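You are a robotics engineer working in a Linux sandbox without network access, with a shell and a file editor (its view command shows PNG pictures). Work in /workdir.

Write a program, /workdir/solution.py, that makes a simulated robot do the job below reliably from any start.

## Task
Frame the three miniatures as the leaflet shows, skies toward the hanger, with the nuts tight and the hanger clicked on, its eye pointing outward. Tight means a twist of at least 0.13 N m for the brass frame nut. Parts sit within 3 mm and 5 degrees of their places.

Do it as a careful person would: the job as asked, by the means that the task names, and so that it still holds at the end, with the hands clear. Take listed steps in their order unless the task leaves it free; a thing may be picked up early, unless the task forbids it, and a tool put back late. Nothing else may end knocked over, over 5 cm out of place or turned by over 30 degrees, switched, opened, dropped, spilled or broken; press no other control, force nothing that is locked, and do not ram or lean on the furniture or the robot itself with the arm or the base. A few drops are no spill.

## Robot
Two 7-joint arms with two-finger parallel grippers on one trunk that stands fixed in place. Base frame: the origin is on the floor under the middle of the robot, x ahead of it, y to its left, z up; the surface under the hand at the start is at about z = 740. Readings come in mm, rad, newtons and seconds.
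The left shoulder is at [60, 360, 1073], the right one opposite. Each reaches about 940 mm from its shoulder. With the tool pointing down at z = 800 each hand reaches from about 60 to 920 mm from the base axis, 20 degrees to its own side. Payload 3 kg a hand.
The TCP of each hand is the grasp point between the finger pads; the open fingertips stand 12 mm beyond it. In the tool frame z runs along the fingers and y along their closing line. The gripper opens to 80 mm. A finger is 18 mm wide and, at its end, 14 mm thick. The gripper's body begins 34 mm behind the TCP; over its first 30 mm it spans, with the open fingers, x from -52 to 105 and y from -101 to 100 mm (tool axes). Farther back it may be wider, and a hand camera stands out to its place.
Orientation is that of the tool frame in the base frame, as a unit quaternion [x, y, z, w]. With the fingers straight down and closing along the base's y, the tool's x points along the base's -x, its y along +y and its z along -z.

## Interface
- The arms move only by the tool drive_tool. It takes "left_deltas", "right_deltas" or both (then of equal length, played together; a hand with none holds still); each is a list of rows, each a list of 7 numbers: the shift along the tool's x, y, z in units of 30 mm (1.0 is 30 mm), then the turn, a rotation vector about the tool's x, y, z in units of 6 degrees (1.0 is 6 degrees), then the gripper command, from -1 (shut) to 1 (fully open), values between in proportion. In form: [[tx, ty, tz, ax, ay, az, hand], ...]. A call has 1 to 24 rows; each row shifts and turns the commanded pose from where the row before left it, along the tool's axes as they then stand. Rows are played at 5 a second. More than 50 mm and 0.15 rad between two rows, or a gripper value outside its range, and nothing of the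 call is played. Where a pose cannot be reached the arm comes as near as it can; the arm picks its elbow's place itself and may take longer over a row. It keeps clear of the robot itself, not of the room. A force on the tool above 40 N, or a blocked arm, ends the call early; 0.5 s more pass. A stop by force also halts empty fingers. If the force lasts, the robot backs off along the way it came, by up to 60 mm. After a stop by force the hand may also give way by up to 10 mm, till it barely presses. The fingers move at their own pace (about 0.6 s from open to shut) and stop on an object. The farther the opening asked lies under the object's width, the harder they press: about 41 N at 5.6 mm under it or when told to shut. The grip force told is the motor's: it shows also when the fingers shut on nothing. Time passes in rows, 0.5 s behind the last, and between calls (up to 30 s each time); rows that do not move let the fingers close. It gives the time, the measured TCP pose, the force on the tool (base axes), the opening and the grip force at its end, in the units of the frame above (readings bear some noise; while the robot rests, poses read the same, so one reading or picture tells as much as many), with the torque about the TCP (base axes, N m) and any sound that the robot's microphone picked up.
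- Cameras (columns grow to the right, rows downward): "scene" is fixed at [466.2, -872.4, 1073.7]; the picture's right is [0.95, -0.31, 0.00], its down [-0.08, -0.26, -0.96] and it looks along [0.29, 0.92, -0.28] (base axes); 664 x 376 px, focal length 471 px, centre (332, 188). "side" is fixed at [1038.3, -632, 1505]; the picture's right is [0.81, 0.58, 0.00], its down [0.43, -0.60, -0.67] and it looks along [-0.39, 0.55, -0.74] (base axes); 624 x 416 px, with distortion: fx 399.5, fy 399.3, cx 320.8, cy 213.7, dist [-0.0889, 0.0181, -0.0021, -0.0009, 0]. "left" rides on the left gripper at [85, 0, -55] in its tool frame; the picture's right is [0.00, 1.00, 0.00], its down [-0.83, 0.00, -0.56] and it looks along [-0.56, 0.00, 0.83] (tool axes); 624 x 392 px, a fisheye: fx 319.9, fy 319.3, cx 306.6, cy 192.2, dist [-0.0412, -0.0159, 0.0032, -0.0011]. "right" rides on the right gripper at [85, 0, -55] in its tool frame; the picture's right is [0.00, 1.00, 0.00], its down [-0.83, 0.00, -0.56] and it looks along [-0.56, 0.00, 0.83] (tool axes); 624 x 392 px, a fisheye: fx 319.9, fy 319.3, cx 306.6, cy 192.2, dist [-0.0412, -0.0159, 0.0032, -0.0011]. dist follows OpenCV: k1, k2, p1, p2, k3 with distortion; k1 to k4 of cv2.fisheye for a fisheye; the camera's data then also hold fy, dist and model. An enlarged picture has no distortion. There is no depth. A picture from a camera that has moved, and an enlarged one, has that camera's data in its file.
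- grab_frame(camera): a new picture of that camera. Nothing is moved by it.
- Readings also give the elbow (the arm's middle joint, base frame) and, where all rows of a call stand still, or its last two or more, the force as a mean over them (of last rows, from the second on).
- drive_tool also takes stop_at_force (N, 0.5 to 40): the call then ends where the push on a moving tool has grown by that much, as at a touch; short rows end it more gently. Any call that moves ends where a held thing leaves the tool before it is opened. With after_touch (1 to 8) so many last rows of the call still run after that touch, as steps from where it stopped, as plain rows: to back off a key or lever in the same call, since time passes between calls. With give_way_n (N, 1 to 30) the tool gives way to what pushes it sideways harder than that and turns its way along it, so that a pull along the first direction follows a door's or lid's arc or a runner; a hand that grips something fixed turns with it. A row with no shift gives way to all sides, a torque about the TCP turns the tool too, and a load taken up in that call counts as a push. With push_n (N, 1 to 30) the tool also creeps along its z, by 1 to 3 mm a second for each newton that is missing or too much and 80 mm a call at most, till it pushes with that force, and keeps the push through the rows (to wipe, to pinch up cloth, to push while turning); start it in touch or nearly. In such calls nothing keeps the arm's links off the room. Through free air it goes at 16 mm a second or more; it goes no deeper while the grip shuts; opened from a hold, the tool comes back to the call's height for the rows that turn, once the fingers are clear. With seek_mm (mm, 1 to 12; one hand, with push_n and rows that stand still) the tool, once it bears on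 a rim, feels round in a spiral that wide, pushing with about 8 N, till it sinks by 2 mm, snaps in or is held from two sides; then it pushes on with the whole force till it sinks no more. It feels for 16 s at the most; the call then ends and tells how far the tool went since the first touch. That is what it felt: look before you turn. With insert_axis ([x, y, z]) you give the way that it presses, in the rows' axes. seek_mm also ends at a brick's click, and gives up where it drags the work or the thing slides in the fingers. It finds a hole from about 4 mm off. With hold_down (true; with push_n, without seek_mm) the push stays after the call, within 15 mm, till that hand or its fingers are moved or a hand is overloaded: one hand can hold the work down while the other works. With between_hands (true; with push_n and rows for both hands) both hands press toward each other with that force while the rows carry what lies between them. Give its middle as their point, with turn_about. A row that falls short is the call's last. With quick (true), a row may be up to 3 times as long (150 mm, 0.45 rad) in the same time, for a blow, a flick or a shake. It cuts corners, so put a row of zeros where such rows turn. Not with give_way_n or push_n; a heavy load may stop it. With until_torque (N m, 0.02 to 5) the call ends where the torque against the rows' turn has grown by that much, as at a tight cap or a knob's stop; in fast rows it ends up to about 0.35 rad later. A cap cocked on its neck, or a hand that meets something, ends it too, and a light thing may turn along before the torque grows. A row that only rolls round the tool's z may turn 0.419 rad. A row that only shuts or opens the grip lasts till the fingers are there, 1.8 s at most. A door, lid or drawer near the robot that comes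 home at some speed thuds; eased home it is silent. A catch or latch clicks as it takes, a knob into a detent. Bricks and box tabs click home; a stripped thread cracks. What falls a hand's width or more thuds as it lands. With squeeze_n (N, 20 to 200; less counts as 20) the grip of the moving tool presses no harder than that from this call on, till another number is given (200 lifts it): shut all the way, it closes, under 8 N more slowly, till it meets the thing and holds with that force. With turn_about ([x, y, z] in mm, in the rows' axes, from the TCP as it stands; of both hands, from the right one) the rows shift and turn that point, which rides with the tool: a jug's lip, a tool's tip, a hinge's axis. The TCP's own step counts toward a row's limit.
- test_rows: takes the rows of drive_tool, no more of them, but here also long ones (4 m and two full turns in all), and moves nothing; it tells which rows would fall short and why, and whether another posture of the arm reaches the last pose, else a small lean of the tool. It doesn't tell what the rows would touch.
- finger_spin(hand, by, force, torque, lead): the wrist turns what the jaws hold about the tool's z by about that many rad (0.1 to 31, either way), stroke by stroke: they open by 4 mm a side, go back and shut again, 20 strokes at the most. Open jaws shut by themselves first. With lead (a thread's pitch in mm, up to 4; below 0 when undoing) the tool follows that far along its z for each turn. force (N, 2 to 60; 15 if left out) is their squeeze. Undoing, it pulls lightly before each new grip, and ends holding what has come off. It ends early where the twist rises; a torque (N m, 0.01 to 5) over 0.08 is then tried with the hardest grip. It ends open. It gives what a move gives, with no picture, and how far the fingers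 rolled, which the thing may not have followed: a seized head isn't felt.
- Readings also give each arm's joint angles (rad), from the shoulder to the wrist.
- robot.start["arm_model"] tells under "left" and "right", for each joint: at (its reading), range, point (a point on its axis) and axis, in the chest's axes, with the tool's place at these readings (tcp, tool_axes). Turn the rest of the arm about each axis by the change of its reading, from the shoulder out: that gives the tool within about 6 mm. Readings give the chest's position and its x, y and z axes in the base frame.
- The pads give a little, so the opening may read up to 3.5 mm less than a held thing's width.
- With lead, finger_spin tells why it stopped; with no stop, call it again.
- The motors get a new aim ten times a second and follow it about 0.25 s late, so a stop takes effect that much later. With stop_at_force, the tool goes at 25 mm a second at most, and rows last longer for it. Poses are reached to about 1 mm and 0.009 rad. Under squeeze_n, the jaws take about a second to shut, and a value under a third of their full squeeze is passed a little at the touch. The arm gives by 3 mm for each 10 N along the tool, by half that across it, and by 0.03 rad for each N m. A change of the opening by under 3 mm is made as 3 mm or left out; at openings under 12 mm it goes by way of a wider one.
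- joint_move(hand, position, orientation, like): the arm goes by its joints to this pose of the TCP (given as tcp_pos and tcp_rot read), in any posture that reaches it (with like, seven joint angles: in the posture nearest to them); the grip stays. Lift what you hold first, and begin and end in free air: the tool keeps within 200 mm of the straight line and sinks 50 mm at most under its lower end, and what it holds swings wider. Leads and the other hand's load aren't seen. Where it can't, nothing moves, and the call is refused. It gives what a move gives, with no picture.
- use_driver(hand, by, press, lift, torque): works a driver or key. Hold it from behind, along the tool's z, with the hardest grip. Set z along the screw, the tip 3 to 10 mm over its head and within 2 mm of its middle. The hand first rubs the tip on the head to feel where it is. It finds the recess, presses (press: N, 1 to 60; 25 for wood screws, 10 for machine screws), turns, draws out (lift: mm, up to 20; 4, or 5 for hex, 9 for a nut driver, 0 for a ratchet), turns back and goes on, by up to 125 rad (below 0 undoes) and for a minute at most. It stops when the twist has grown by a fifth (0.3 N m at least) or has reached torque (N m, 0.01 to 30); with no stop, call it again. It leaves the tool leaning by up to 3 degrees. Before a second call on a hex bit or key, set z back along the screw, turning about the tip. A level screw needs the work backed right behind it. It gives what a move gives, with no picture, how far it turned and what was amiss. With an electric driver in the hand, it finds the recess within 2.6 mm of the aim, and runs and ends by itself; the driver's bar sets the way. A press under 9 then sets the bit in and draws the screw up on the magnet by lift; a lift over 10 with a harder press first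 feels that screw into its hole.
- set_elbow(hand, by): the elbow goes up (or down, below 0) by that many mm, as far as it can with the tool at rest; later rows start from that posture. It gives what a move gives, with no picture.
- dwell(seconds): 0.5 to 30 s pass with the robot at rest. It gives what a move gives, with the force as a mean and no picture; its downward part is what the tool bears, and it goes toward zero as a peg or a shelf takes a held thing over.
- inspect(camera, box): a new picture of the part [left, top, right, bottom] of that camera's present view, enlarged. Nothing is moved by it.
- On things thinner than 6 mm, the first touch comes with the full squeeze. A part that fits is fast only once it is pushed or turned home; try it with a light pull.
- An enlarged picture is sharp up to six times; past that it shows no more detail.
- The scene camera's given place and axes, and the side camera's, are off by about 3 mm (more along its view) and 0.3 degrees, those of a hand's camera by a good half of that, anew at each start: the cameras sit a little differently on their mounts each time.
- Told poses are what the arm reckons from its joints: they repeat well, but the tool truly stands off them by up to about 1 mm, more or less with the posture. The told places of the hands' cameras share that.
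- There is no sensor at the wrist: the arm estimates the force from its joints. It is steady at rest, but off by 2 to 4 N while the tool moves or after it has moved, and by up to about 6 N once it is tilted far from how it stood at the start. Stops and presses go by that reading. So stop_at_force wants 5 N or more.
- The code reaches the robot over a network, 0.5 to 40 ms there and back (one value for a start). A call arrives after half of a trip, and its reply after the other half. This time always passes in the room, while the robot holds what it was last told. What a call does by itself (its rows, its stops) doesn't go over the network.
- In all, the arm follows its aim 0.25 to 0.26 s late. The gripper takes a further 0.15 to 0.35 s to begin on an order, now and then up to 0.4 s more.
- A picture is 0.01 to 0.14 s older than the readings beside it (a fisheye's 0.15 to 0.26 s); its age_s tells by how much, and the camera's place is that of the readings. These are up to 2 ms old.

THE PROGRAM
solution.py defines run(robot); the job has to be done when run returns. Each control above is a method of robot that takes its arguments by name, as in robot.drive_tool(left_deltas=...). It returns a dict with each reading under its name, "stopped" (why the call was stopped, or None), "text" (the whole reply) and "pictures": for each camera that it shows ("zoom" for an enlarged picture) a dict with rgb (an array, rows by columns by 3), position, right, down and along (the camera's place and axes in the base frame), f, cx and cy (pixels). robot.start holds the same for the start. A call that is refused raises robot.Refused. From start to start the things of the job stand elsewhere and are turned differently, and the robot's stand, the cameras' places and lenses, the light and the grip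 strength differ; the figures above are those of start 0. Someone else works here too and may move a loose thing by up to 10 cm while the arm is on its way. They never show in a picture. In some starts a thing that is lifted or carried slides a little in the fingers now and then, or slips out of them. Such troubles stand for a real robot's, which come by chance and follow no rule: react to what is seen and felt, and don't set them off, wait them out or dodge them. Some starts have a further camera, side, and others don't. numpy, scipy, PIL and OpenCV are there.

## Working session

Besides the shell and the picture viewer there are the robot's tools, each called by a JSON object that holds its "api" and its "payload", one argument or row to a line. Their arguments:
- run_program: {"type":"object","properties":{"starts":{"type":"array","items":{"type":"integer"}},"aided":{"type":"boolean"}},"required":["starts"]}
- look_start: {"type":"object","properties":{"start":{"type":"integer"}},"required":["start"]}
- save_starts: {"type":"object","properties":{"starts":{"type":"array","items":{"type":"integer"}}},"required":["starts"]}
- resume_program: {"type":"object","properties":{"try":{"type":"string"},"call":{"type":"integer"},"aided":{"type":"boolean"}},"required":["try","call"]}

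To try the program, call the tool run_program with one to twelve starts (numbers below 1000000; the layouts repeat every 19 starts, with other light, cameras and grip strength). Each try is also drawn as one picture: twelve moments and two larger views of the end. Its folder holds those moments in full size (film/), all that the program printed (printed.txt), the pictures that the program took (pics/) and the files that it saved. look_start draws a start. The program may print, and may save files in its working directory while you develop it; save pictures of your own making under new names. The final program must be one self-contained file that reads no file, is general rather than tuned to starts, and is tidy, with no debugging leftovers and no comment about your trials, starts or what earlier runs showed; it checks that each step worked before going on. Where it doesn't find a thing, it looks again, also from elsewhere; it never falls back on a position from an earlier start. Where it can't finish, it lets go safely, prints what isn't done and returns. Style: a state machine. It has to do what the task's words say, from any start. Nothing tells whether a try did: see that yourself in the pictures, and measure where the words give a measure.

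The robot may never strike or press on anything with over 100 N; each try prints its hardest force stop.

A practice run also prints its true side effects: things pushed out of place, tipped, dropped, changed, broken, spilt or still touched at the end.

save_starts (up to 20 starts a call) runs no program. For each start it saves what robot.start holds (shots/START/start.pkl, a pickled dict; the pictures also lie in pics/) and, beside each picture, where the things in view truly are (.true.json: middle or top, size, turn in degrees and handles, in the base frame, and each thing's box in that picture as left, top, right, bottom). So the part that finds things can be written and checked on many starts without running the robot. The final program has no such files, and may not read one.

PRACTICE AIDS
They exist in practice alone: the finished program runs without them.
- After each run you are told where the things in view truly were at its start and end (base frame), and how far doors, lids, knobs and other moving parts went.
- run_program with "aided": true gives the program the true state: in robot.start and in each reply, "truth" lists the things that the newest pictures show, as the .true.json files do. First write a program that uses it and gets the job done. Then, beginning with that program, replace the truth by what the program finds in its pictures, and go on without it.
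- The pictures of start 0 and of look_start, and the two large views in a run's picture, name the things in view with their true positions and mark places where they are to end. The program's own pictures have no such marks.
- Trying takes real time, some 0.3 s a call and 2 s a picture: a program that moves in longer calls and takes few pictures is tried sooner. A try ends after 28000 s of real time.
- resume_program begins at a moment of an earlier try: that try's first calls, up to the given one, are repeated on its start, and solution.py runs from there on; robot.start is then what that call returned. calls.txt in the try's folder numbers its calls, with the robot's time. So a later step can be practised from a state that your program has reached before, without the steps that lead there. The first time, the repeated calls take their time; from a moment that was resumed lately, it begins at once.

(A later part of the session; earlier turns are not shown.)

```bash
cd /workdir; sed -n 1,420p src/g_job.py
```

```text
# ------------------------------------------------------------------ the job

class Job:
    """A state machine: each state is a method that does one thing and returns the next state."""
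    PATIENCE, TIME_ALLOWED = 14, 5000  # it gives up at so many setbacks in a row, or at one after so many seconds
    NUDGES = ((0, 0), (0, 0), (0.7, 0), (-0.7, 0), (0, 0.7), (0, -0.7))

    def __init__(self, robot):
        self.robot = robot
        self.arms = [Arm(robot, "left"), Arm(robot, "right")]
        self.arm = self.arms[0]      # the one at work; the other is parked
        self.scene = Scene()
        self.planner = Planner(self.scene, self.arms)
        self.steps = list(LEAFLET)   # still to be done
        self.pick = self.step = self.target = self.lost = None
        self.offsets = itertools.cycle([shift(), shift(30, 70, -50), shift(40, -70, -30)])
        self.rolls = itertools.cycle([45, -15, 105])
        self.draw_by = self.setbacks = self.picks = self.misses = 0
        self.shunned, self.lookouts, self.unconfirmed = [], [], []

    def run(self):
        state = self.prepare
        while state:
            checkpoint(self, state)  # DEV
            try:
                state = state()
            except (Setback, self.robot.Refused) as setback:
                print(f"Setback: {setback}.")
                log("SETBACK", setback)  # DEV
                if getattr(setback, "lost", None):
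                    self.lose(setback.lost)
                self.setbacks += 1
                state = self.survey if state == self.recover else self.recover
                if self.setbacks >= self.PATIENCE or self.arm.time > self.TIME_ALLOWED:
                    state = self.finish

    # finding and choosing

    def prepare(self):
        for arm in self.arms:
            for nearer in (0, 80, 160):
                arm.move(shift(nearer, 0, 0) @ arm.parking, step=45)
                if arm.calibrate():
                    break
        return self.survey

    def survey(self):
        """Look the whole table over, each time from somewhat other places."""
        offset, views, worker = next(self.offsets), [], self.arm
        self.lookouts.clear()
        for arm in sorted(self.arms, key=lambda arm: arm is not worker):
            self.use(arm)
            inner, outer = (220, 480) if arm.side > 0 else (-40, -330)
            for x, y in ((450, inner), (680, inner), (680, outer), (450, outer)):
                self.travel(offset @ tool_pose(x, y, TABLE + 340, tilt=15))
                views.append(arm.look())
                if arm.load:
                    views[-1].blockers.append((arm.pose @ arm.load.pose, [arm.load.kind.shape.bounds(3)]))
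            note_table_tints(views[-4:])
            arm.table_tint = views[-1].table_tint
        self.use(worker)
        wanted = [kind for kind, _ in self.steps]
        if worker.load:
            wanted.remove(worker.load.kind)
        self.scene.update(TopView(views), wanted)
        return self.carry if worker.load else self.plan

    def seek(self):
        """Look from the next lookout, each time turned another way, for a part that fell or was moved."""
        guess, kind, scene = self.lookouts.pop(0), self.lost.kind, self.scene
        place = shift(*Thing(kind, guess).middle[:2], TABLE + 15)
        self.use(self.arm if self.arm.side * place[1, 3] > -100 else self.arms[int(place[1, 3] < 0)])
        arm, (x, y) = self.arm, np.clip(place[:2, 3], (380, -650), (900, 750))
        arm.opening = OPEN
        lookout = tool_pose(x, y, TABLE + 190, arm.easy_yaw(place) + next(self.rolls) * arm.side) @ shift(30)
        while touches(lookout, hand_solids(OPEN), scene.leaflet, 40):
            lookout = shift(-10) @ lookout
        self.travel(lookout)
        view, tried = arm.look(moved(place, [point for point, _ in circle(0, 0, 0, 260)])), {}
        with contextlib.suppress(Setback):
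            self.locate_frame(view)
        seats = [scene.frame.pose @ seat for _, seat in self.steps_for(kind)]
        seen = sightings(scene.backdrop(view), kind, place[:3, 3], 110, [guess, *seats])
        for merit, pose in [(1, seat) for seat in seats if kind is PANE and is_glazed(view, seat)] + seen:
            thing = Thing(kind, pose, view.eye, astray=True)
            if len(tried) == 3 or max(tried.values(), default=0) > 0.15:
                break
            if merit > 0.38 and not is_among(thing, [*scene.parts(), *tried]):
                tried[thing] = self.look_closely(thing)
        if max(tried.values(), default=0) > 0:
            scene.loose.append(max(tried, key=tried.get))
            self.lookouts.clear()
            return self.plan
        return self.seek if self.lookouts else self.survey

    def plan(self):
        """Choose what to take next: a part to seat, else a part or the frame to bring within reach."""
        if not self.steps:
            return self.finish
        self.picks += 1
        if self.picks % 12 == 0:
            raise Setback("the work makes no headway")
        kind = self.steps[0][0]
        things = [thing for thing in self.scene.loose if thing.kind is kind]
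        things = [*filter(self.post_under, things)] or [thing for thing in things if thing.astray] or things
        if not things:
            raise Setback(f"no {kind.name} is to be seen", Thing(kind, self.scene.frame.pose, astray=True))
        for margin, spare in ((0.8, 18), (-2.5, 12)):
            for self.pick in self.choices(things, margin, spare):
                if self.pick:
                    log("pick", self.pick.arm.name, self.pick.thing.kind.name, self.pick.tool[:3, 3], yaw_of(self.pick.tool), lean_of(self.pick.tool), self.pick.arm.stretch(self.pick.tool), margin, self.pick.grip.shove)  # DEV
                    return self.look
        self.scene.doubted.append(things[0])
        raise Setback(f"no hand can get at the {kind.name}", things[0])

    def choices(self, things, margin, spare):
        """The picks that would help to get one of the things seated, the best first."""
        planner, first, steps = self.planner, things[0], self.steps_for(things[0].kind)

        def pick(thing, grips):
            return planner.pick([thing], planner.ways_with(grips), margin, spare - 9, self.shunned)

        if self.post_under(first):
            yield planner.pick([first], list(planner.ways_to_seat([self.post_under(first)], 3)), margin, 3)
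            return
        if first.astray and (len(self.shunned) % 3 == 2 or (margin < 0 and self.picks % 2)):
            yield pick(first, planner.grips_to_shove(first))
        ways = list(planner.ways_to_seat(steps, spare))
        if first.kind is BAR and len(steps) == BAR.count and margin > 0 and not planner.is_ready_for_bars(self.steps):
            ways = []
        level = [thing for thing in things if roll_of(thing.pose) < 5 and tip_of(thing.pose) < 15]
        yield planner.pick(level, ways, margin, spare - 9, self.shunned)
        self.draw_by, blocker = planner.room_to_draw(planner.distance_to_draw(self.steps))
        if self.draw_by >= 15 and not (ways and first.astray):
            yield pick(self.scene.frame, planner.grips_on_frame([RAIL] if margin > 0 else [RAIL, BAR]))
        for fetch in filter(None, (pick(thing, grips_to_fetch(thing)) for thing in things if ways)):
            if planner.spot(fetch.arm, first.kind, fetch.grip, fetch.tool, ways, planner.lane(self.steps)) is not None:
                yield fetch
        if blocker:
            yield pick(blocker, grips_to_fetch(blocker))
        if ways and margin < 0 and first.eye is None:
            yield pick(first, planner.grips_to_shove(first))

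    def look(self):
        """Make sure from close by where the chosen thing lies."""
        arm, thing, kind, planned = self.pick.arm, self.pick.thing, self.pick.thing.kind, self.pick.tool
        self.use(arm)
        arm.opening = OPEN
        self.travel(shift(z=kind.standoff) @ planned)
        if thing.kind is FRAME:
            self.locate_frame(arm.look())
        elif self.look_closely(thing) < 0:
            self.shunned.append(planned)
            self.scene.doubted.append(thing)
            raise Setback(f"the {kind.name} is not where it was seen", thing)
        change = np.abs(self.pick.tool - planned)
        if not arm.reaches(self.pick.tool, 1) or change[:3, :3].max() > 0.12 or change[2, 3] > 15:
            return self.plan
        return self.grasp if self.pick.grip.shove is None else self.shove

    # taking and carrying

    def grasp(self):
        arm, thing, tool, width = self.arm, self.pick.thing, self.pick.tool, self.pick.grip.width
        opening = opening_for(tool, width, self.scene.obstacles(but=thing), 0.7 if thing.astray else 3) or width + 3.5
        lost, error = None if thing.kind is FRAME else thing, 0
        self.shunned.append(tool)
        arm.grip(opening)
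        arm.settle(shift(z=26 if thing.astray else 14) @ tool, 0.5)
        for deeper in (0, 3):
            landed = arm.lower(tool[2, 3] - deeper, step=3, force=7)
            log("grasp", arm.opening, arm.pose[:3, 3] - tool[:3, 3], arm.stopped[:20])  # DEV
            if landed or deeper:
                error = arm.pose[2, 3] - tool[2, 3]
            if error > (4.5 if thing.kind is PANE else 2.5):
                raise Setback(f"the fingers landed on something beside the {thing.kind.name}", lost)
            arm.aim = shift(z=0.4 * landed) @ arm.aim
            arm.grip(0)
            if abs(arm.gap - width + 1) < 3.5:
                break
            if landed or deeper or arm.gap > 3:
                raise Setback(f"the fingers did not close on the {thing.kind.name}", lost)
            arm.grip(opening)
        self.shunned.pop()
        if thing.kind is PANE:  # its height is felt more surely than it is seen
            thing.pose = shift(z=error) @ thing.pose
        return self.draw_frame if thing.kind is FRAME else self.take_up

    def take_up(self):
        """Lift the part, unless it is on its post already: the frame might come along."""
        arm, thing = self.arm, self.pick.thing
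        self.step, self.lost, self.misses = self.post_under(thing), None, 0
        if self.step:
            self.target = self.step[1]
            return self.tighten if thing.kind is NUT else self.release
        held = inverse(arm.pose) @ thing.pose
        centring = shift(y=inverse(self.pick.grip.pose)[1, 3] - held[1, 3])
        arm.load, arm.heard = Load(thing.kind, centring @ held, arm.gap), ""
        self.scene.loose.remove(thing)
        arm.lift()
        return self.carry

    def shove(self):
        """Slide a part that no grip can take out of its corner, under the shut fingertips."""
        arm, thing, tool = self.arm, self.pick.thing, self.pick.tool
        self.shunned.append(tool)
        self.lose(thing)
        arm.grip(0)
        arm.move(shift(z=10) @ tool)
        arm.lower(TABLE + FINGERTIP + 1, step=1.5)
        pressed = shift(z=-1.5) @ arm.aim
        arm.play([pressed] + arm.path(pressed, shift(*self.pick.grip.shove) @ pressed, 2), stop_at_force=14)
        arm.aim = arm.pose
        arm.lift()
        return self.seek

    def draw_frame(self):
        arm, start = self.arm, self.arm.pose
        arm.move(shift(-self.draw_by) @ arm.aim, step=6)
        self.scene.frame.pose = shift(*(arm.pose - start)[:2, 3]) @ self.scene.frame.pose
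        self.let_go()
        self.travel(shift(z=FRAME.standoff) @ self.pick.tool)
        self.locate_frame(arm.look())
        return self.plan

    def carry(self):
        """Go on to the seat if this hand can put the part there, else to a handier place."""
        load, grip = self.arm.load, inverse(self.arm.load.pose)
        seating = self.planner.seating(self.arm, grip, self.steps_for(load.kind), spare=8)
        is_square = tip_of(FINGERS_DOWN @ load.pose) < max(load.kind.tilts) + 4 and roll_of(grip) < 2.5
        is_central = abs(grip[0, 3]) < 17 or load.kind not in FLATS
        if not (seating and is_square and is_central and abs(load.gap - load.kind.width) < 5):
            return self.set_down
        _, self.step, yaw = seating
        self.target = self.step[1] @ turn(z=yaw)
        return self.align

    def set_down(self):
        arm, kind, planner = self.arm, self.arm.load.kind, self.planner
        steps, grip = self.steps_for(kind), Grip(inverse(arm.load.pose), arm.load.gap, 0)
        ways, lane = list(planner.ways_to_seat(steps)) if steps else [], planner.lane(self.steps)
        for wishes in ((ways, lane), ([], lane), ([], lane[:0])):
            tool = planner.spot(arm, kind, grip, arm.pose, *wishes)
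            if tool is not None:
                break
        else:
            raise Setback(f"there is no room to put the {kind.name} down")
        self.travel(shift(z=28) @ tool)
        arm.lower(tool[2, 3] + 4, step=5, force=8) or arm.lower(tool[2, 3] - 3, step=1.2)
        log("set_down", tool[:3, 3], lean_of(tool), arm.pose[2, 3] - tool[2, 3])  # DEV
        if arm.pose[2, 3] > tool[2, 3] + 9:
            raise Setback(f"something lies where the {kind.name} was to be put")
        held = arm.pose @ arm.load.pose
        self.scene.loose.append(Thing(kind, settled(held), astray=tip_of(held) > 20))
        self.let_go()
        return self.plan

    # seating

    def align(self):
        """Hold the part over its seat, and measure both in the same picture."""
        arm, kind, scene = self.arm, self.arm.load.kind, self.scene
        aside = shift(-self.target[0, 3] if kind is RAIL else 0, 0, 45)
        before = scene.frame.pose
        self.travel(before @ aside @ self.target @ inverse(arm.load.pose))
        seat = moved(before @ self.target, corners(box(150, 150, (0, 5))))
        view = self.look_at_load(seat if kind in (*FLATS, BAR) else None)
        self.locate_frame(view)
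        if apart(before @ self.target, scene.frame.pose @ self.target) > 8:
            return self.carry
        if kind in (NUT, HANGER):
            self.find_post()
        return self.insert

    def insert(self):
        """Lower the part until it touches; if that is too early, try again a little aside."""
        arm, kind = self.arm, self.arm.load.kind
        tool = self.scene.frame.pose @ self.target @ inverse(arm.load.pose)
        if lean_of(tool) > max(kind.tilts) + 6:
            return self.set_down
        above, deep_enough = shift(z=kind.lead_in + 4) @ tool, tool[2, 3] + kind.slack
        if kind is PANE:  # its pocket is too shallow to go by sight, so the rim is felt first
            arm.move(above @ shift(y=3.5), step=15)
            arm.lower(tool[2, 3] - 4, step=1.0, force=6)
            deep_enough = arm.pose[2, 3] - 1.2
            log("rim", arm.pose[2, 3] - tool[2, 3])  # DEV
        arm.settle(above @ shift(*self.NUDGES[self.misses]), 0.2)
        arm.lower(tool[2, 3] - 4, step=1.2, force=7)
        log("insert", kind.name, arm.pose[:3, 3] - tool[:3, 3], wrapped(yaw_of(arm.pose) - yaw_of(tool)), lean_of(tool), arm.stopped[:16])  # DEV
        if arm.pose[2, 3] < deep_enough:
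            self.pick.thing = Thing(kind, self.scene.frame.pose @ self.step[1], astray=True)
            self.scene.loose.append(self.pick.thing)
            return self.tighten if kind is NUT else self.release
        arm.lift()
        self.misses += 1
        return self.align if self.misses < len(self.NUDGES) else self.set_down

    def tighten(self):
        """Run the nut down its stud, then turn it on with the hardest grip and measure the twist."""
        arm, height = self.arm, (self.scene.frame.pose @ self.target)[2, 3] + NUT.tips + FINGERTIP
        for attempt in range(5):
            arm.spin(by=19, lead=NUT_PITCH, force=25, torque=1.5 * TIGHT)
            log("spin", arm.pose[2, 3] - height, self.robot.last["text"].split("fingers rolled")[-1][:150].replace("\n", " "))  # DEV
            if "on nothing" in arm.stopped:
                raise Setback("the nut came off its stud", self.pick.thing)
            is_down = attempt + bool(arm.stopped) >= 2
            arm.move(tool_pose(*arm.pose[:2, 3], height + (0.5 if is_down else 2.5), arm.easy_yaw(arm.pose) + 60))
            if is_down and arm.wring(3 * TIGHT) > 1.2 * TIGHT:
                return self.release
        self.unconfirmed.append("that one of the nuts is tight")
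        return self.release

    def release(self):
        self.let_go()
        return self.check

    def check(self):
        """See that the part sits where the leaflet shows it."""
        arm, scene, (kind, seat) = self.arm, self.scene, self.step
        place = scene.frame.pose @ seat
        arm.opening = OPEN
        self.travel(shift(z=place[2, 3] + 30 + kind.standoff - arm.aim[2, 3]) @ arm.aim)
        view = arm.look(moved(place, corners(box(150, 150, (0, 5)))) if kind in (*FLATS, BAR) else None)
        self.locate_frame(view, [self.step])
        place = scene.frame.pose @ seat
        if kind in (NUT, HANGER):
            view = arm.look(moved(place, corners(kind.shape.bounds(15))))
        view.blockers += scene.blockers()
        fit = find_pose(view, kind.shape, place, (1.5, 1.5, 0, 0, 0, 0), (1, 1, 1, 1, 1, kind.swing / 2))
        miss = inverse(place) @ fit.pose
        log("check", kind.name, merit_of(view, kind, fit), miss[:3, 3], rotation_vector(miss), unlikeness(view, kind, fit.pose))  # DEV
        is_in_place = np.abs(miss[:3, 3]).max() < (4 if kind is PANE else 3) and abs(yaw_of(miss)) < 4
        if merit_of(view, kind, fit) < 0.45 or not is_in_place:
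            raise Setback(f"the {kind.name} does not sit right", self.pick.thing)
        return self.press if kind is HANGER else self.tick_off

    def press(self):
        """Press straight on the hanger's cap with the shut fingertips, until it is heard to snap."""
        arm = self.arm
        cap = self.scene.frame.pose @ self.target @ shift(z=HANGER_TOP + FINGERTIP)
        arm.grip(0)
        for aside in self.NUDGES[1:]:
            arm.move(shift(*np.multiply(aside, 2), 8) @ tool_pose(*cap[:3, 3], yaw_of(arm.aim)), step=15)
            arm.lower(cap[2, 3] - 8, step=1.5)
            for _ in range(20):
                if "snap" in arm.heard or arm.force[2] > 34 or "limit" in arm.stopped:
                    break
                arm.play([shift(*0.1 * arm.force[:2], -1.5) @ arm.aim] * 2)
            log("press", arm.pose[:3, 3] - cap[:3, 3], arm.force, arm.heard)  # DEV
            arm.lift()
            if "snap" in arm.heard:
                return self.tick_off
        self.unconfirmed.append("that the hanger clicked")
        return self.tick_off

    def tick_off(self):
        self.scene.loose.remove(self.pick.thing)
        self.scene.seated.append(self.step)
        self.steps = [step for step in self.steps if step is not self.step]
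        self.setbacks = self.picks = 0
        self.shunned.clear()
        return self.plan

    # trouble and the end

    def recover(self):
        if self.arm.load:
            self.arm.lift()
        else:
            self.let_go()
        return self.seek if self.lookouts else self.survey

    def finish(self):
        try:
            if self.arm.load:
                self.set_down()
        except (Setback, self.robot.Refused):
            self.arm.lower(TABLE + 12, step=4)
        try:
            self.let_go()
            self.travel(self.arm.parking)
        except (Setback, self.robot.Refused) as setback:
            print(f"Could not park: {setback}.")
        if self.steps:
            print("Not done:", ", ".join(kind.name for kind, _ in self.steps))
        if self.unconfirmed:
            print("Could not confirm", ", nor ".join(self.unconfirmed))
        if not self.steps and not self.unconfirmed:
            print("The miniatures are framed, the nuts are tight and the hanger is on.")
        return None

    # shared by the states

    def steps_for(self, kind):
        """The steps that a part of that kind could do now."""
        return list(itertools.takewhile(lambda step: step[0] is kind, self.steps))

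    def seat_under(self, thing):
        """The step, of those that are due, in whose seat the thing lies."""
        kind = thing.kind
        for step in self.steps_for(kind):
            seated = Thing(kind, self.scene.frame.pose @ step[1])
            x, y, z = thing.middle - seated.middle
            askew = wrapped(yaw_of(thing.pose) - yaw_of(seated.pose), kind.period or 1)
            if np.hypot(x, y) < (7 if kind is NUT else 4) and abs(z - 4) < 10 and abs(askew) < 3:
                return step
        return None

    def post_under(self, thing):
        return self.seat_under(thing) if thing.kind in (NUT, HANGER) else None

    def lose(self, thing):
        """Note where to look for a part that is not where it was: there, then round its last sure place.
        If only a survey had shown it, another survey comes first."""
        self.scene.loose = [other for other in self.scene.loose if other is not thing]
        is_new = self.lost is None or self.lost.kind is not thing.kind
        if is_new or (thing.eye is None and not thing.astray):
            self.lost = thing
```

```bash
cd /workdir; sed -n 420,510p src/g_job.py; cat src/e_arm.py
```

```text
            self.lost = thing
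        if thing.eye is None or not is_new:
            around = [(0, 0), (0, 0), *(point[:2] for point, _ in circle(0, 0, 0, 280, 6))]
            self.lookouts = [thing.pose, *(shift(*way) @ self.lost.pose for way in around)]

    def use(self, arm):
        if arm is not self.arm or arm.winding() > 70:
            self.travel(self.arm.parking)
            self.arm.unwind()
            self.arm = arm

    def travel(self, goal):
        """Up, across and down, at the lowest height that clears everything on the way."""
        arm = self.arm
        obstacles = self.scene.obstacles() if self.scene.frame else np.zeros((0, 3))
        solids = [] if not arm.load else [arm.load.kind.shape.bounds(0)]
        for height in TABLE + np.array([45, 70, 90, 130, 190, 250, 310]):
            up, over = (arm.within_reach(shift(z=max(0, height - pose[2, 3])) @ pose) for pose in (arm.aim, goal))
            if all(not touches(pose, hand_solids(OPEN), obstacles, 8)
                   and not (solids and touches(pose @ arm.load.pose, solids, obstacles, 12))
                   for pose in arm.path(up, over, 20)):
                break
        arm.move(up, over, arm.within_reach(goal), step=28 if arm.load else 45)

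    def let_go(self):
        self.arm.load = None
        if self.arm.opening == 0:
            self.arm.grip(self.arm.gap + 6)
        self.arm.lift()

    def look_closely(self, thing):
        """Measure a part's pose; gives how clearly it shows, and less than 0 if it is not there."""
        kind, scene = thing.kind, self.scene
        view = self.arm.look(moved(thing.pose, corners(kind.shape.bounds(18))))
        merit, pose = examine(scene.backdrop(view, but=thing), thing)
        doubts = min(3, count_near(Thing(kind, pose), scene.doubted))
        clarity = merit - (0.72 if kind in FLATS else 0.62) - 0.025 * doubts
        if clarity > 0:
            thing.pose, thing.eye = pose, None
        step = self.seat_under(thing)
        if step and (is_glazed(view, scene.frame.pose @ step[1]) if kind is PANE else kind is NUT and clarity > 0):
            thing.pose, thing.eye = scene.frame.pose @ step[1] @ shift(z=0.5), None
            clarity = max(clarity, 0.05)
        return clarity

    def look_at_load(self, points):
        """Measure how the part sits in the fingers, in a picture that holds the points too."""
        arm, load = self.arm, self.arm.load
        held, shape = arm.pose @ load.pose, load.kind.shape
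        view = arm.look(None if points is None else np.r_[points, moved(held, corners(shape.bounds(8)))])
        depth = 0.05 if load.kind is PANE else 2  # glass shows too faintly to tell its distance
        freedom = (2, 0.5, depth / 2, 0.3, depth, 0.3 if load.kind.period else 0)
        fit = find_pose(view, shape, held, (3, 1, depth, 0, depth, 0), freedom)
        log("held", fit.support, (inverse(held) @ fit.pose)[:3, 3], rotation_vector(inverse(held) @ fit.pose))  # DEV
        load.pose = inverse(arm.pose) @ fit.pose
        view.blockers.append((fit.pose, np.add(shape.solids, [[-1], [1]])))
        return view

    def locate_frame(self, view, just_done=()):
        """Measure where the frame lies now; once both rails cover it, by the parts in it too."""
        frame, seated = self.scene.frame, [*self.scene.seated, *just_done]
        covered = sum(kind is RAIL for kind, _ in seated) == RAIL.count
        shape = frame_with(seated, Shape.joined if covered else Shape.covered).shape
        guess = lying(*frame.pose[:2, 3], TABLE + 2, yaw_of(frame.pose))
        fit = find_pose(view, shape, guess, (6, 6, 3, 0, 0, 2), (3, 3, 2, 0.4, 0.4, 1))
        log("frame", fit.support, (inverse(frame.pose) @ fit.pose)[:2, 3], fit.pose[2, 3], rotation_vector(inverse(levelled(fit.pose)) @ fit.pose)[:2], yaw_of(fit.pose))  # DEV
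        if fit.support < (0.47 if covered else 0.55):
            raise Setback("the frame is not where it was seen")
        frame.pose = fit.pose

    def find_post(self):
        """Go close, and place the frame exactly by the stud or peg that the part goes on."""
        arm, frame, kind = self.arm, self.scene.frame, self.arm.load.kind
        shape = STUD if kind is NUT else PEG
        tip = frame.pose @ self.target @ shift(z=kind.lead_in)
        lookout = shift(z=14) @ tip @ inverse(arm.load.pose) if kind is NUT else arm.aim @ shift(-20)
        arm.move(arm.within_reach(lookout), step=10)
        view = self.look_at_load(moved(tip, corners(shape.bounds(10))))
        view.blockers += self.scene.blockers()[1:]
        fit = find_pose(view, shape, tip, (3, 3, 0, 0, 0, 0), (2, 2, 0.2, 0, 0, 0))
        log("post", fit.support, (fit.pose - tip)[:3, 3])  # DEV
        if fit.support > 0.55:
            frame.pose = shift(*(fit.pose - tip)[:3, 3]) @ frame.pose


def run(robot):
    Job(robot).run()


# ------------------------------------------------------------------ an arm

class Setback(Exception):
    """A step went wrong; the job goes on from a fresh look, for the lost thing if there is one."""

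    def __init__(self, reason, lost=None):
        super().__init__(reason)
        self.lost = lost


@dataclass
class Load:
    kind: Kind
    pose: np.ndarray  # in the tool's axes
    gap: float        # between the fingers that hold it


class Arm:
    """One arm with its gripper and camera. The aim is the pose last commanded."""
    WRIST, WRIST_OFFSET = 207, 88

    def __init__(self, robot, name):
        start = robot.start
        self.robot, self.name, self.side = robot, name, 1 if name == "left" else -1
        self.shoulder = start["chest position"] + np.dot(start["arm_model"][name]["point"][0], start["chest axes"])
        self.load = self.table_tint = None
        self.heard = ""
        self.read(start)
        self.aim, self.opening = self.pose, OPEN
        self.lens = start["pictures"][name]
        self.mount, self.mount_error = inverse(self.pose) @ camera_pose(self.lens), np.eye(4)
        self.parking = tool_pose(420, 530 * self.side, TABLE + 260)

    def read(self, reply):
        self.pose = shift(*reply[f"{self.name}_tcp_pos"])
        self.pose[:3, :3] = Rotation.from_quat(reply[f"{self.name}_tcp_rot"]).as_matrix()
        self.gap, self.time = reply[f"{self.name}_finger_gap"], reply["time"]
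        self.joints = np.degrees(reply[f"{self.name}_joint angles"])
        self.force, self.torque = np.array(reply[f"{self.name}_ft_force"]), reply[f"{self.name}_torque"]
        self.heard += "".join(line for line in reply["text"].splitlines() if line.startswith("heard"))
        self.stopped = reply["stopped"] or ""
        if "now the measured one" in self.stopped:
            self.aim = self.pose
        if self.load and ("left the tool" in self.stopped or self.gap < self.load.gap - 8):
            lost, self.load, self.aim = Thing(self.load.kind, self.pose @ self.load.pose), None, self.pose
            raise Setback(f"the {lost.kind.name} slipped out of the fingers", lost)

    # reach

    def stretch(self, pose):
        """The distance from the shoulder to the wrist; the straight arm spans 719."""
        offset = moved(inverse(pose), self.shoulder)
        return np.hypot(offset[2] + self.WRIST, np.hypot(*offset[:2]) - self.WRIST_OFFSET)

    def easy_yaw(self, pose):
        """The yaw that leaves the last joint in the middle of its range."""
        x, y, _ = pose[:3, 3] - self.shoulder
        return np.degrees(np.arctan2(y, x)) - 45 * self.side

    def reaches(self, pose, spare):
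        return (230 < self.stretch(pose) < 716 - spare and self.side * pose[1, 3] > spare - 290
                and abs(wrapped(yaw_of(pose) - self.easy_yaw(pose))) < 154 - spare)

    def within_reach(self, pose):
        """The pose, drawn toward the shoulder if the arm is too short for it."""
        way = (self.shoulder - pose[:3, 3])[:2]
        return shift(*way / np.hypot(*way) * 1.2 * max(0, self.stretch(pose) - 708)) @ pose

    def effort(self, pose):
        return 0.15 * max(0, self.stretch(pose) - 650) + 0.02 * abs(wrapped(yaw_of(pose) - self.easy_yaw(pose)))

    def coordinates(self, pose, roll):
        """Place, lean and yaw of a pose; of all turns of that yaw, the one nearest to the roll."""
        axis = np.cross(pose[:3, 2], (0, 0, 1))
        lean = axis * lean_of(pose) / (np.linalg.norm(axis) + 1e-9)
        near = self.easy_yaw(pose) + roll
        return np.array([*pose[:3, 3], *lean[:2], near + wrapped(yaw_of(turn(*-lean) @ pose) - near)])

    def path(self, start, goal, step):
        """The poses, one to a row, on the straight way between two poses."""
        turning = abs(wrapped(yaw_of(goal) - yaw_of(start))) > 3
        first = self.coordinates(start, self.side * (self.joints[6] + 45))
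        last = self.coordinates(goal, 0 if turning else first[5] - self.easy_yaw(goal))
        way = last - first
        rows = int(max(np.linalg.norm(way[:3]) / step, (np.hypot(*way[3:5]) + abs(way[5])) / 8)) + 1
        return [shift(*c[:3]) @ turn(*c[3:5]) @ turn(z=c[5]) @ FINGERS_DOWN
                for c in np.linspace(first, last, rows + 1)[1:]]

    # motion

    def play(self, poses, **options):
        """Drive through the poses; tells whether nothing stopped the arm."""
        for first in range(0, len(poses), 24):
            rows = []
            for pose in poses[first:first + 24]:
                step, self.aim = inverse(self.aim) @ pose, pose
                rows.append(np.r_[step[:3, 3] / 30, rotation_vector(step) / 6, 2 * self.opening / OPEN - 1].tolist())
            self.read(self.robot.drive_tool(**{f"{self.name}_deltas": rows}, **options))
            if self.stopped:
                return False
        return True

    def is_at(self, pose, distance, angle):
        miss = inverse(pose) @ self.pose
        return np.linalg.norm(miss[:3, 3]) < distance and np.linalg.norm(rotation_vector(miss)) < angle

    def move(self, *goals, step=35):
        """Go through free air by way of the goals, and come to rest at the last."""
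        poses = [pose for leg in zip((self.aim, *goals), goals) for pose in self.path(*leg, step)]
        if self.play(poses + poses[-1:] * 2) and not self.is_at(goals[-1], 2.5, 1.2):
            self.aim = self.pose
            self.play(self.path(self.aim, goals[-1], step) + poses[-1:] * 2)
        if self.stopped or not self.is_at(goals[-1], 12, 4):
            self.aim = self.pose
            raise Setback(f"the {self.name} arm fell short of its goal ({self.stopped or 'out of reach'})")

    def settle(self, goal, tolerance):
        """Come down on the goal in small hops, until the joints' friction is made up for."""
        self.move(shift(z=6) @ goal, shift(z=2) @ goal, goal)
        for attempt in range(10):
            miss, twist = self.pose[:3, 3] - goal[:3, 3], wrapped(yaw_of(self.pose) - yaw_of(goal))
            lever = self.load.kind.radius if self.load else 30
            if max(*np.abs(miss[:2]), min(lever, 76) * np.radians(abs(twist))) < tolerance * (1 + attempt / 8):
                break
            self.aim = shift(*goal[:3, 3] + 0.7 * miss) @ turn(z=0.7 * twist) @ shift(*-goal[:3, 3]) @ goal
            aside = shift(0, 3, 5) @ goal @ turn(z=1.5)
            self.play([aside, aside, shift(z=2) @ goal, goal, goal, goal])
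        log("settle", attempt, miss, twist)  # DEV

    def lower(self, z, step, force=5):
        """Go straight down to that height, or until the hand meets something; tells if it did."""
        for _ in range(3):
            start, before = self.aim, self.pose[2, 3]
            poses = self.path(start, shift(z=z - before) @ start, step)
            if not self.play(poses + poses[-1:], stop_at_force=force):
                asked = "as much as was asked" in self.stopped
                self.aim = shift(z=self.pose[2, 3] - start[2, 3]) @ start if asked else self.pose
                return True
            if self.pose[2, 3] < z + 0.25:
                break
        is_held_up = self.pose[2, 3] > z + 0.7
        if is_held_up:
            self.aim = shift(z=self.pose[2, 3] - self.aim[2, 3]) @ self.aim
        return is_held_up

    def lift(self):
        """Go straight up, gently at first."""
        self.move(*(shift(z=z) @ self.aim for z in (3, 8, 18)), self.within_reach(shift(z=30) @ self.aim), step=20)

    def winding(self):
        """How far the upper arm has twisted, move by move; toward a right angle it loses reach."""
        return abs(self.joints[2])

    def unwind(self):
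        if self.winding() > 35:
            pose = {"position": self.aim[:3, 3].tolist(),
                    "orientation": Rotation.from_matrix(self.aim[:3, :3]).as_quat().tolist()}
            with contextlib.suppress(self.robot.Refused):
                like = list(self.robot.start[f"{self.name}_joint angles"])
                self.read(self.robot.joint_move(hand=self.name, like=like, **pose))
            log("unwind", self.joints)  # DEV

    def grip(self, opening):
        self.opening = min(opening, OPEN)
        self.play([self.aim] * 2)

    def spin(self, **options):
        self.load = None
        self.read(self.robot.finger_spin(hand=self.name, **options))
        self.aim, self.opening = self.pose, self.gap

    def twist_on(self):
        self.play([self.aim @ turn(z=5)] * 2)
        return self.torque[2]

    def wring(self, enough):
        """Turn a knob with the hardest grip, till its twist is enough or the fingers have slid round
        it; gives the twist that it withstood, over what is read while the open fingers turn."""
        opening, idle, twists = self.opening, np.mean([self.twist_on() for _ in range(5)]), [0.0] * 3
        self.grip(0)
        while len(twists) < 23 and np.mean(sorted(twists)[-3:]) < enough:
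            twists.append(self.twist_on() - idle)
        self.grip(opening)
        log("wring", np.mean(sorted(twists)[-3:]), len(twists) - 3, np.mean(twists[3:]), idle)  # DEV
        return np.mean(sorted(twists)[-3:])

    # sight

    def picture(self, points=None):
        """The camera's whole picture, or the part of it that holds the points, enlarged."""
        if points is None:
            return self.robot.grab_frame(camera=self.name)["pictures"][self.name]
        rays = moved(inverse(self.pose @ self.mount @ self.mount_error), points)
        slopes = np.clip(rays[:, :2] / np.maximum(rays[:, 2:], 10), -1.2, 1.2)
        frame = [(x, y, 1) for y in (slopes[:, 1].min(), slopes[:, 1].max())
                 for x in (slopes[:, 0].min(), slopes[:, 0].max())]
        (us, vs), (height, width, _) = fisheye_pixels(np.array(frame), self.lens).T, self.lens["rgb"].shape
        part = max(*us[::2], 0), max(*vs[:2], 0), min(*us[1::2], width), min(*vs[2:], height)
        return self.robot.inspect(camera=self.name, box=[round(edge) for edge in part])["pictures"]["zoom"]

    def look(self, points=None):
        picture = self.picture(points)
        return View(picture, camera_pose(picture) @ self.mount_error, [(self.pose, hand_blockers(self.gap))],
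                    self.table_tint)

    def calibrate(self):
        """Find how the camera sits on its mount from where it sees the fingers; tells if it did."""
        view = View(self.picture(moved(self.pose, corners(box(20, 120, (-25, 14))))), self.mount)
        fit = find_pose(view, finger_shape(self.gap), np.eye(4), (6, 6, 6, 0, 0, 0), (2, 2, 2, 0.2, 0.2, 0.2))
        log("calibrate", self.name, fit.support, fit.pose[:3, 3], rotation_vector(fit.pose))  # DEV
        if fit.support > 0.7:
            self.mount_error = inverse(fit.pose @ self.mount) @ self.mount
        return fit.support > 0.7
```

```bash
cd /workdir; cat src/a_geometry.py src/b_parts.py
```

```text
import contextlib
import copy
import functools
import itertools
from collections import Counter
from dataclasses import dataclass, replace

import cv2
import numpy as np
from scipy.ndimage import grey_closing
from scipy.spatial.transform import Rotation


# ------------------------------------------------------------------ geometry
# A pose is a 4 x 4 matrix. Lengths are in mm, angles in degrees.

def shift(x=0.0, y=0.0, z=0.0):
    pose = np.eye(4)
    pose[:3, 3] = x, y, z
    return pose


def turn(x=0.0, y=0.0, z=0.0):
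    """The pose that turns by a rotation vector."""
    pose = np.eye(4)
    pose[:3, :3] = cv2.Rodrigues(np.radians([x, y, z]))[0]
    return pose


def lying(x, y, z, yaw):
    return shift(x, y, z) @ turn(z=yaw)


def inverse(pose):
    return np.linalg.inv(pose)


def moved(pose, points):
    return np.asarray(points, float) @ pose[:3, :3].T + pose[:3, 3]


def rotation_vector(pose):
    return Rotation.from_matrix(pose[:3, :3]).as_rotvec(degrees=True)


def yaw_of(pose):
    return float(np.degrees(np.arctan2(-pose[0, 1], pose[1, 1])))


def lean_of(pose):
    return float(np.degrees(np.arccos(min(1.0, abs(pose[2, 2])))))


def tip_of(pose):
    """How far a thing is from upright."""
    return lean_of(pose) if pose[2, 2] > 0 else 180 - lean_of(pose)


def roll_of(pose):
    """How far the y axis, along which the fingers close, is from level."""
    return float(np.degrees(np.arcsin(min(1.0, abs(pose[2, 1])))))


def levelled(pose):
    return lying(*pose[:3, 3], yaw_of(pose))


def wrapped(angle, period=360.0):
    return (angle + period / 2) % period - period / 2


def apart(a, b):
    """How far two poses are apart when seen from above."""
    return float(np.hypot(*(a[:2, 3] - b[:2, 3])))


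def box(x, y, z):
    """A box as its two corners; each side is a (low, high) pair or a size about zero."""
    return np.array([s if isinstance(s, tuple) else (-s / 2, s / 2) for s in (x, y, z)], float).T


def corners(solid):
    return np.array(list(itertools.product(*solid.T)))


def grid(xs, ys, z):
    return np.stack([*np.meshgrid(xs, ys, indexing="ij"), np.full((len(xs), len(ys)), z)], axis=-1)


def outline(points, z):
    """The edges of a closed level polygon."""
    ring = np.array([(x, y, z) for x, y in points], float)
    return list(zip(ring, np.roll(ring, -1, axis=0)))


def rectangle(length, width, z):
    x, y = length / 2, width / 2
    return outline([(x, y), (-x, y), (-x, -y), (x, -y)], z)


def circle(x, y, z, diameter, sides=24):
    angles = np.arange(sides) * 2 * np.pi / sides
    radius = diameter / 2 / np.cos(np.pi / sides)
    return outline(zip(x + radius * np.cos(angles), y + radius * np.sin(angles)), z)


def hidden(points, eye, pose, solids, margin):
    """Which points the boxes at that pose, grown by the margin, hide from the eye."""
    back = inverse(pose)
    points, eye = moved(back, points), moved(back, eye)
    rays = eye - points + 1e-9
    covered = np.zeros(len(points), bool)
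    for low, high in solids:
        a, b = (low - margin - points) / rays, (high + margin - points) / rays
        enter, leave = np.minimum(a, b).max(axis=1), np.maximum(a, b).min(axis=1)
        covered |= (enter < leave) & (leave > 0) & (enter < 1)
    return covered


FINGERS_DOWN = turn(y=180)


def tool_pose(x, y, z, yaw=0.0, tilt=0.0):
    """Fingers down, closing along y at yaw 0; a positive tilt raises the camera's side."""
    return lying(x, y, z, yaw) @ FINGERS_DOWN @ turn(y=tilt)



# ------------------------------------------------------------------ the kit and the hand

class Shape:
    """The boxes that a thing fills, and points along its edges. Posts are upright cylinders,
    (x, y, diameter, bottom, top), whose sides show as edges only where a look grazes them."""

    def __init__(self, solids, edges, posts=(), spacing=2.0):
        lines = [(a, b, (0, 0)) for a, b in edges]
        for (x, y, diameter, *heights), angle in itertools.product(posts, np.radians(range(0, 360, 10))):
            outward = np.array([np.cos(angle), np.sin(angle)])
            lines.append((*[(*((x, y) + outward * diameter / 2), z) for z in heights], outward))
        rows = []
        for start, end, outward in lines:
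            way = np.subtract(end, start)
            length = np.linalg.norm(way)
            shares = np.linspace(0, 1, max(1, int(length / spacing)) + 2)[1:-1]
            rows += [(*(start + share * way), *(way / length), *outward) for share in shares]
        self.solids = solids
        self.points, self.tangents, self.outward = np.split(np.array(rows), [3, 6], axis=1)

    def bounds(self, margin):
        points = np.r_[self.points, np.reshape(self.solids, (-1, 3))]
        return np.array([points.min(axis=0) - margin, points.max(axis=0) + margin])

    def skin(self):
        """Points on its edges, its corners and its top faces."""
        tops = [grid(*(np.arange(low[k] + 4, high[k], 8) for k in (0, 1)), high[2]) for low, high in self.solids]
        return np.concatenate([self.points, *map(corners, self.solids), *(top.reshape(-1, 3) for top in tops)])

    def covered(self, other, pose):
        """This shape, hidden where the other one lies on it."""
        shape = copy.copy(self)
        shape.solids = self.solids + [np.sort(moved(pose, solid), axis=0) for solid in other.solids]
        return shape

    def joined(self, other, pose):
        shape = self.covered(other, pose)
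        shape.points = np.r_[self.points, moved(pose, other.points)]
        shape.tangents = np.r_[self.tangents, other.tangents @ pose[:3, :3].T]
        shape.outward = np.r_[self.outward, other.outward @ pose[:2, :2].T]
        return shape


def mirrored(solids, axis):
    """The boxes together with their mirror images."""
    flip = np.where(np.arange(3) == axis, -1, 1)
    return [*solids, *(np.sort(solid * flip, axis=0) for solid in solids)]


def cylinder(x, y, diameter, z):
    """Boxes that nearly fill an upright cylinder."""
    return [box(diameter * np.cos(angle), diameter * np.sin(angle), z) + (x, y, 0)
            for angle in np.radians([15, 30, 45, 60, 75])]


def flat_shape(bottom, top):
    return Shape([box(79.85, 55.9, (0, top))], rectangle(79.85, 55.9, top) + rectangle(79.85, 55.9, bottom))


def spacer_shape():
    solids = [box((32, 39.95), 55.95, (0, 3.9)), box(79.9, (21, 27.97), (0, 3.9))]
    edges = [rectangle(*size, z) for size in ((79.9, 55.95), (64, 42)) for z in (0.5, 3.9)]
    return Shape(mirrored(solids[:1], 0) + mirrored(solids[1:], 1), sum(edges, []))


def bar_shape():
    solids = [box(56, 18, (0, 7.5)), box(131.8, 25.9, (7.5, 11.9)), box(70.5, 25.9, (7.5, 16.85))]
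    edges = rectangle(56, 18, 0) + rectangle(131.8, 25.9, 7.5) + rectangle(70.5, 25.9, 16.85)
    for side in (-1, 1):
        edges += [np.add(edge, (side * 50.575, 0, 0)) for edge in rectangle(30.65, 25.9, 11.9)]
    return Shape(solids, edges)


def rail_shape():
    holes = circle(76, 0, 9.9, 7.5, 16) + circle(-76, 0, 9.9, 7.5, 16)
    return Shape([box(273.8, 29.9, (0, 9.9))], rectangle(273.8, 29.9, 9.9) + holes)


def nut_shape():
    head = circle(0, 0, 13, 19.6, 48) + circle(0, 0, 13, 6.6) + circle(0, 0, 4.4, 20.4)
    boss = circle(0, 0, 0, 12.8) + circle(0, 0, 0, 6.6)
    solids = cylinder(0, 0, 20, (4, 12.5)) + cylinder(0, 0, 13, (0, 13))
    return Shape(solids, head + boss, [(0, 0, 21, 4.4, 12.5)], 1.5)


def hanger_shape():
    cap = circle(0, 0, 12, 18, 48) + circle(0, 0, 9.2, 18, 32) + circle(0, 0, 0.5, 18, 48) + circle(0, 0, 0, 8.6)
    eye = circle(18, 0, 3, 19.6, 48) + circle(18, 0, 3, 13.85, 36)
    return Shape(cylinder(0, 0, 18, (0, 12)) + cylinder(18, 0, 19, (0, 3)), cap + eye, [(0, 0, 18, 0, 11)], 1)


def frame_shape():
    top, pocket, channel, half_width, end = 21.85, 40.72, 28.58, 28.84, 123.5
    rim, teeth = [(channel, -end)], [-end]
    for y in sorted(POCKETS):
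        low, high = y - half_width, y + half_width
        rim += [(channel, low), (pocket, low), (pocket, high), (channel, high)]
        teeth += [low, high]
    rim, teeth = rim + [(channel, end)], teeth + [end]
    edges = outline(rim + [(-x, -y) for x, y in rim], top)
    edges += rectangle(131.6, 273.9, top) + rectangle(131.6, 273.9, 0)
    edges += outline([(66, -15.9), (95.9, -15.9), (95.9, 15.9), (66, 15.9)], 9.7)[:3]
    side = [box((pocket, 65.8), 273.9, (0, top))]
    side += [box((channel, pocket), span, (0, top)) for span in zip(teeth[::2], teeth[1::2])]
    solids = mirrored(side, 0) + mirrored([box(131.6, (end, 136.95), (0, top))], 1)
    solids += [box(90, 260, (0, 10)), box((60, 95.9), 31.8, (0, 9.7)), box((79, 85), 6, (0, 19))]
    solids += [box(4, 4, (0, STUD_TOP)) + (x, y, 0) for x, y in STUDS]
    return Shape(solids, edges, [(x, y, 6, 22, 40) for x, y in STUDS], 3)


def rack_shape():
    strips = [(row + side, 0, 0) for row in (-112, 0, 112) for side in (-28, 28)]
    edges = [np.add(edge, strip) for strip in strips for edge in rectangle(8.3, 254, 12)]
    return Shape([box(8.3, 254, (0, 12)) + strip for strip in strips], edges + rectangle(301, 260, 2), spacing=3)


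def post_shape(diameter, length, bevel, edges=()):
    """A stud or peg with a bevelled tip, from the middle of that tip."""
    solids = cylinder(0, 0, diameter, (-length, -bevel)) + cylinder(0, 0, diameter - 2, (-length, 0))
    tip = circle(0, 0, 0, diameter - 2) + circle(0, 0, -bevel, diameter)
    return Shape(solids, tip + list(edges), [(0, 0, diameter, -length, -2)], 0.7)


@dataclass(eq=False)
class Kind:
    name: str
    shape: Shape
    count: int
    period: float            # it looks the same after this turn; 0 if it is round
    swatches: list           # points on it, each with its tint less the table's
    width: float = 56.0      # between the fingers
    tips: float = 0.0        # how high above its underside the fingertips hold it
    lead_in: float = 0.0     # how high above its seat it first meets the frame
    slack: float = 3.0       # how high above its seat it may seem to stop and yet be in
    tilts: tuple = (0, 4, 8, 12)  # of the hand that seats it
    slides: tuple = (0,)     # of the grip along it
    standoff: float = 55.0   # from how far above the grip it is looked at
    tumble: tuple = (55, 25)  # how far it may come to lie turned about its x and y after a fall

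    def __post_init__(self):
        self.radius = np.hypot(*self.shape.points[:, :2].T).max()
        self.swing = np.degrees(4 / self.radius) if self.period else 0  # moves its rim by 4 mm
        self.skin = self.shape.skin()
        self.sure = 0.88 if self.width == 56 else 0.82  # the merit that a clear sight of it has at least


TABLE, RACK_TOP = 740.0, 752.0
POCKETS = (76, 0, -76)
STUDS = ((51, 76), (-51, -76), (-51, 76), (51, -76))
STUD_TOP = 42.0
STUD = post_shape(6.0, 9, 1.5)
PEG = post_shape(8.0, 9, 1.1)


def miniature(name, sky, ground):
    swatches = [((x, y, 5), tint) for x, tint in ((30, sky), (-30, ground)) for y in (-15, 15)]
    return Kind(f"{name} miniature", TILE, 1, 360, swatches, tips=0.5, lead_in=12)


TILE = flat_shape(0.45, 4.95)
WALNUT, BEECH, CREAM = (0.39, -0.03, -0.14), (0.33, -0.12, 0.03), (0.17, 0.11, 0.15)
BRASS, STEEL = (0.37, -0.7), (0.15, 0.2)
PINK = miniature("pink", (0.46, 0.43), (0.12, 0.19))
BLUE = miniature("blue", (-0.23, 0.62), (-0.19, -0.3))
ORANGE = miniature("orange", (0.87, -0.27), (0.38, 0.16))
SPACER = Kind("spacer", spacer_shape(), 3, 180, [((x, 0, 4), CREAM) for x in (-36, 36)], tips=0.2, lead_in=7)
PANE = Kind("pane", flat_shape(0.7, 2.8), 3, 180, [], tips=-0.2, lead_in=3)
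BAR = Kind("bar", bar_shape(), 4, 180, [((x, 0, 11), WALNUT) for x in (-50, 0, 50)], width=26, tips=9,
           lead_in=8, tilts=(0, 8, 16), slides=(0, 15), tumble=(180, 20))
RAIL = Kind("rail", rail_shape(), 2, 180, [((x, 0, 10), WALNUT) for x in (-120, -40, 40, 120)], width=30,
            tips=2.5, lead_in=20, slack=2.2, tilts=(0, 6), standoff=110, tumble=(45, 9))
NUT = Kind("nut", nut_shape(), 4, 0, [((x, 0, 13), BRASS) for x in (-6.5, 6.5)], width=21, tips=3,
           lead_in=10, slack=7.8, tilts=(0,), tumble=(180, 0))
HANGER = Kind("hanger", hanger_shape(), 1, 360, [((0, 0, 12), STEEL)], width=18, tips=3, lead_in=9,
              slack=8.4, tilts=(0,), tumble=(180, 45))
FRAME = Kind("frame", frame_shape(), 1, 360, standoff=110,
             swatches=[((x, side * y, z), BEECH) for x, y, z in ((-20, 131, 22), (20, 131, 22), (88, 8, 10))
                       for side in (-1, 1)])
RACK = Kind("rack", rack_shape(), 1, 180, [])
FLATS = (PINK, BLUE, ORANGE, SPACER, PANE)
KINDS = (FRAME, RAIL, BAR, *FLATS, NUT, HANGER)
# Where the fingers, closing along its x, may take a part that has tumbled, and how wide it is there.
PIVOTS = {NUT: [((0, 0, 8.5), 21)], HANGER: [((9.4, 0, 5), 36.8)],
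          BAR: [*(((0, 0, z), 70.5) for z in range(18, 25)), ((0, 0, 0), 56)]}
NUT_PITCH, HANGER_TOP = 1.0, 12.0
TIGHT = 0.13  # N m

# The leaflet's steps: each part with its seat in the frame, whose x points to the hanger.
LEAFLET = ([(kind, shift(0, y, 10)) for kind, y in zip((PINK, BLUE, ORANGE), POCKETS)]
           + [(SPACER, shift(0, y, 15)) for y in POCKETS]
           + [(PANE, shift(0, y, 19)) for y in POCKETS]
           + [(BAR, shift(0, y, 14.2)) for y in (114, 38, -38, -114)]
           + [(RAIL, lying(x, 0, 22, 90)) for x in (51, -51)]
           + [(NUT, shift(x, y, 32)) for x, y in STUDS]
           + [(HANGER, shift(81.9, 0, 10))])

FINGERTIP, OPEN = 12.4, 80.0
LONG_REACH = (0, 8, 16, 24, 30, 36, 40)  # tilts of the hand that lengthen its reach
SWING = (-33, -16, 0, 16, 32, 48)        # tilts at which its fingers still get down to the table
HAND_BODY = [box((-40, 36), 210, (-150, -31)), box((-56, 36), 210, (-150, -51)),
             *(box((32, x), 58, (-150, z)) for x, z in ((78, -41), (93, -50), (116, -66)))]  # with its camera


def finger_shape(gap):
    edges = [((8.24, 1.5, 9.84), (8.24, 12.5, 9.84)), ((8.77, 9.51, 6.2), (8.77, 9.51, -5.8)),
             ((8.81, 14.39, 5.2), (8.81, 14.46, -5.8)), ((8.0, 8.1, -6.06), (-8.0, 8.1, -6.06)),
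             ((-8.41, 1.0, -5.87), (-8.41, 7.5, -5.87)), ((9.08, 16.72, -7.8), (9.78, 21.98, -16.8)),
             ((-9.2, 9.06, -7.8), (-10.01, 14.28, -16.8))]
    return Shape([], [[(x, side * (gap / 2 + y - 0.05), z) for x, y, z in edge]
                      for edge in edges for side in (-1, 1)], spacing=0.7)


def hand_blockers(gap):
    """What the hand hides from its own camera."""
    finger = [box(20, (-1, 15.5), (-12, 13)), box(22, (8, 23), (-16, -4)), box(24, (13, 30), (-42, -12))]
    return [box((-45, 23), 200, (-100, -32.5))] + mirrored(np.add(finger, (0, gap / 2, 0)), 1)


def hand_solids(gap, tip=FINGERTIP):
    """The room that the hand takes up."""
    finger = [box(13, (0, 14.5), (0, tip)), box(18, (0, 14.5), (-40, tip - 2.4)),
              box(20, (0, 22), (-40, -7)), box(22, (0, 29), (-40, -17))]
    return HAND_BODY + mirrored(np.add(finger, (0, gap / 2, 0)), 1)
```

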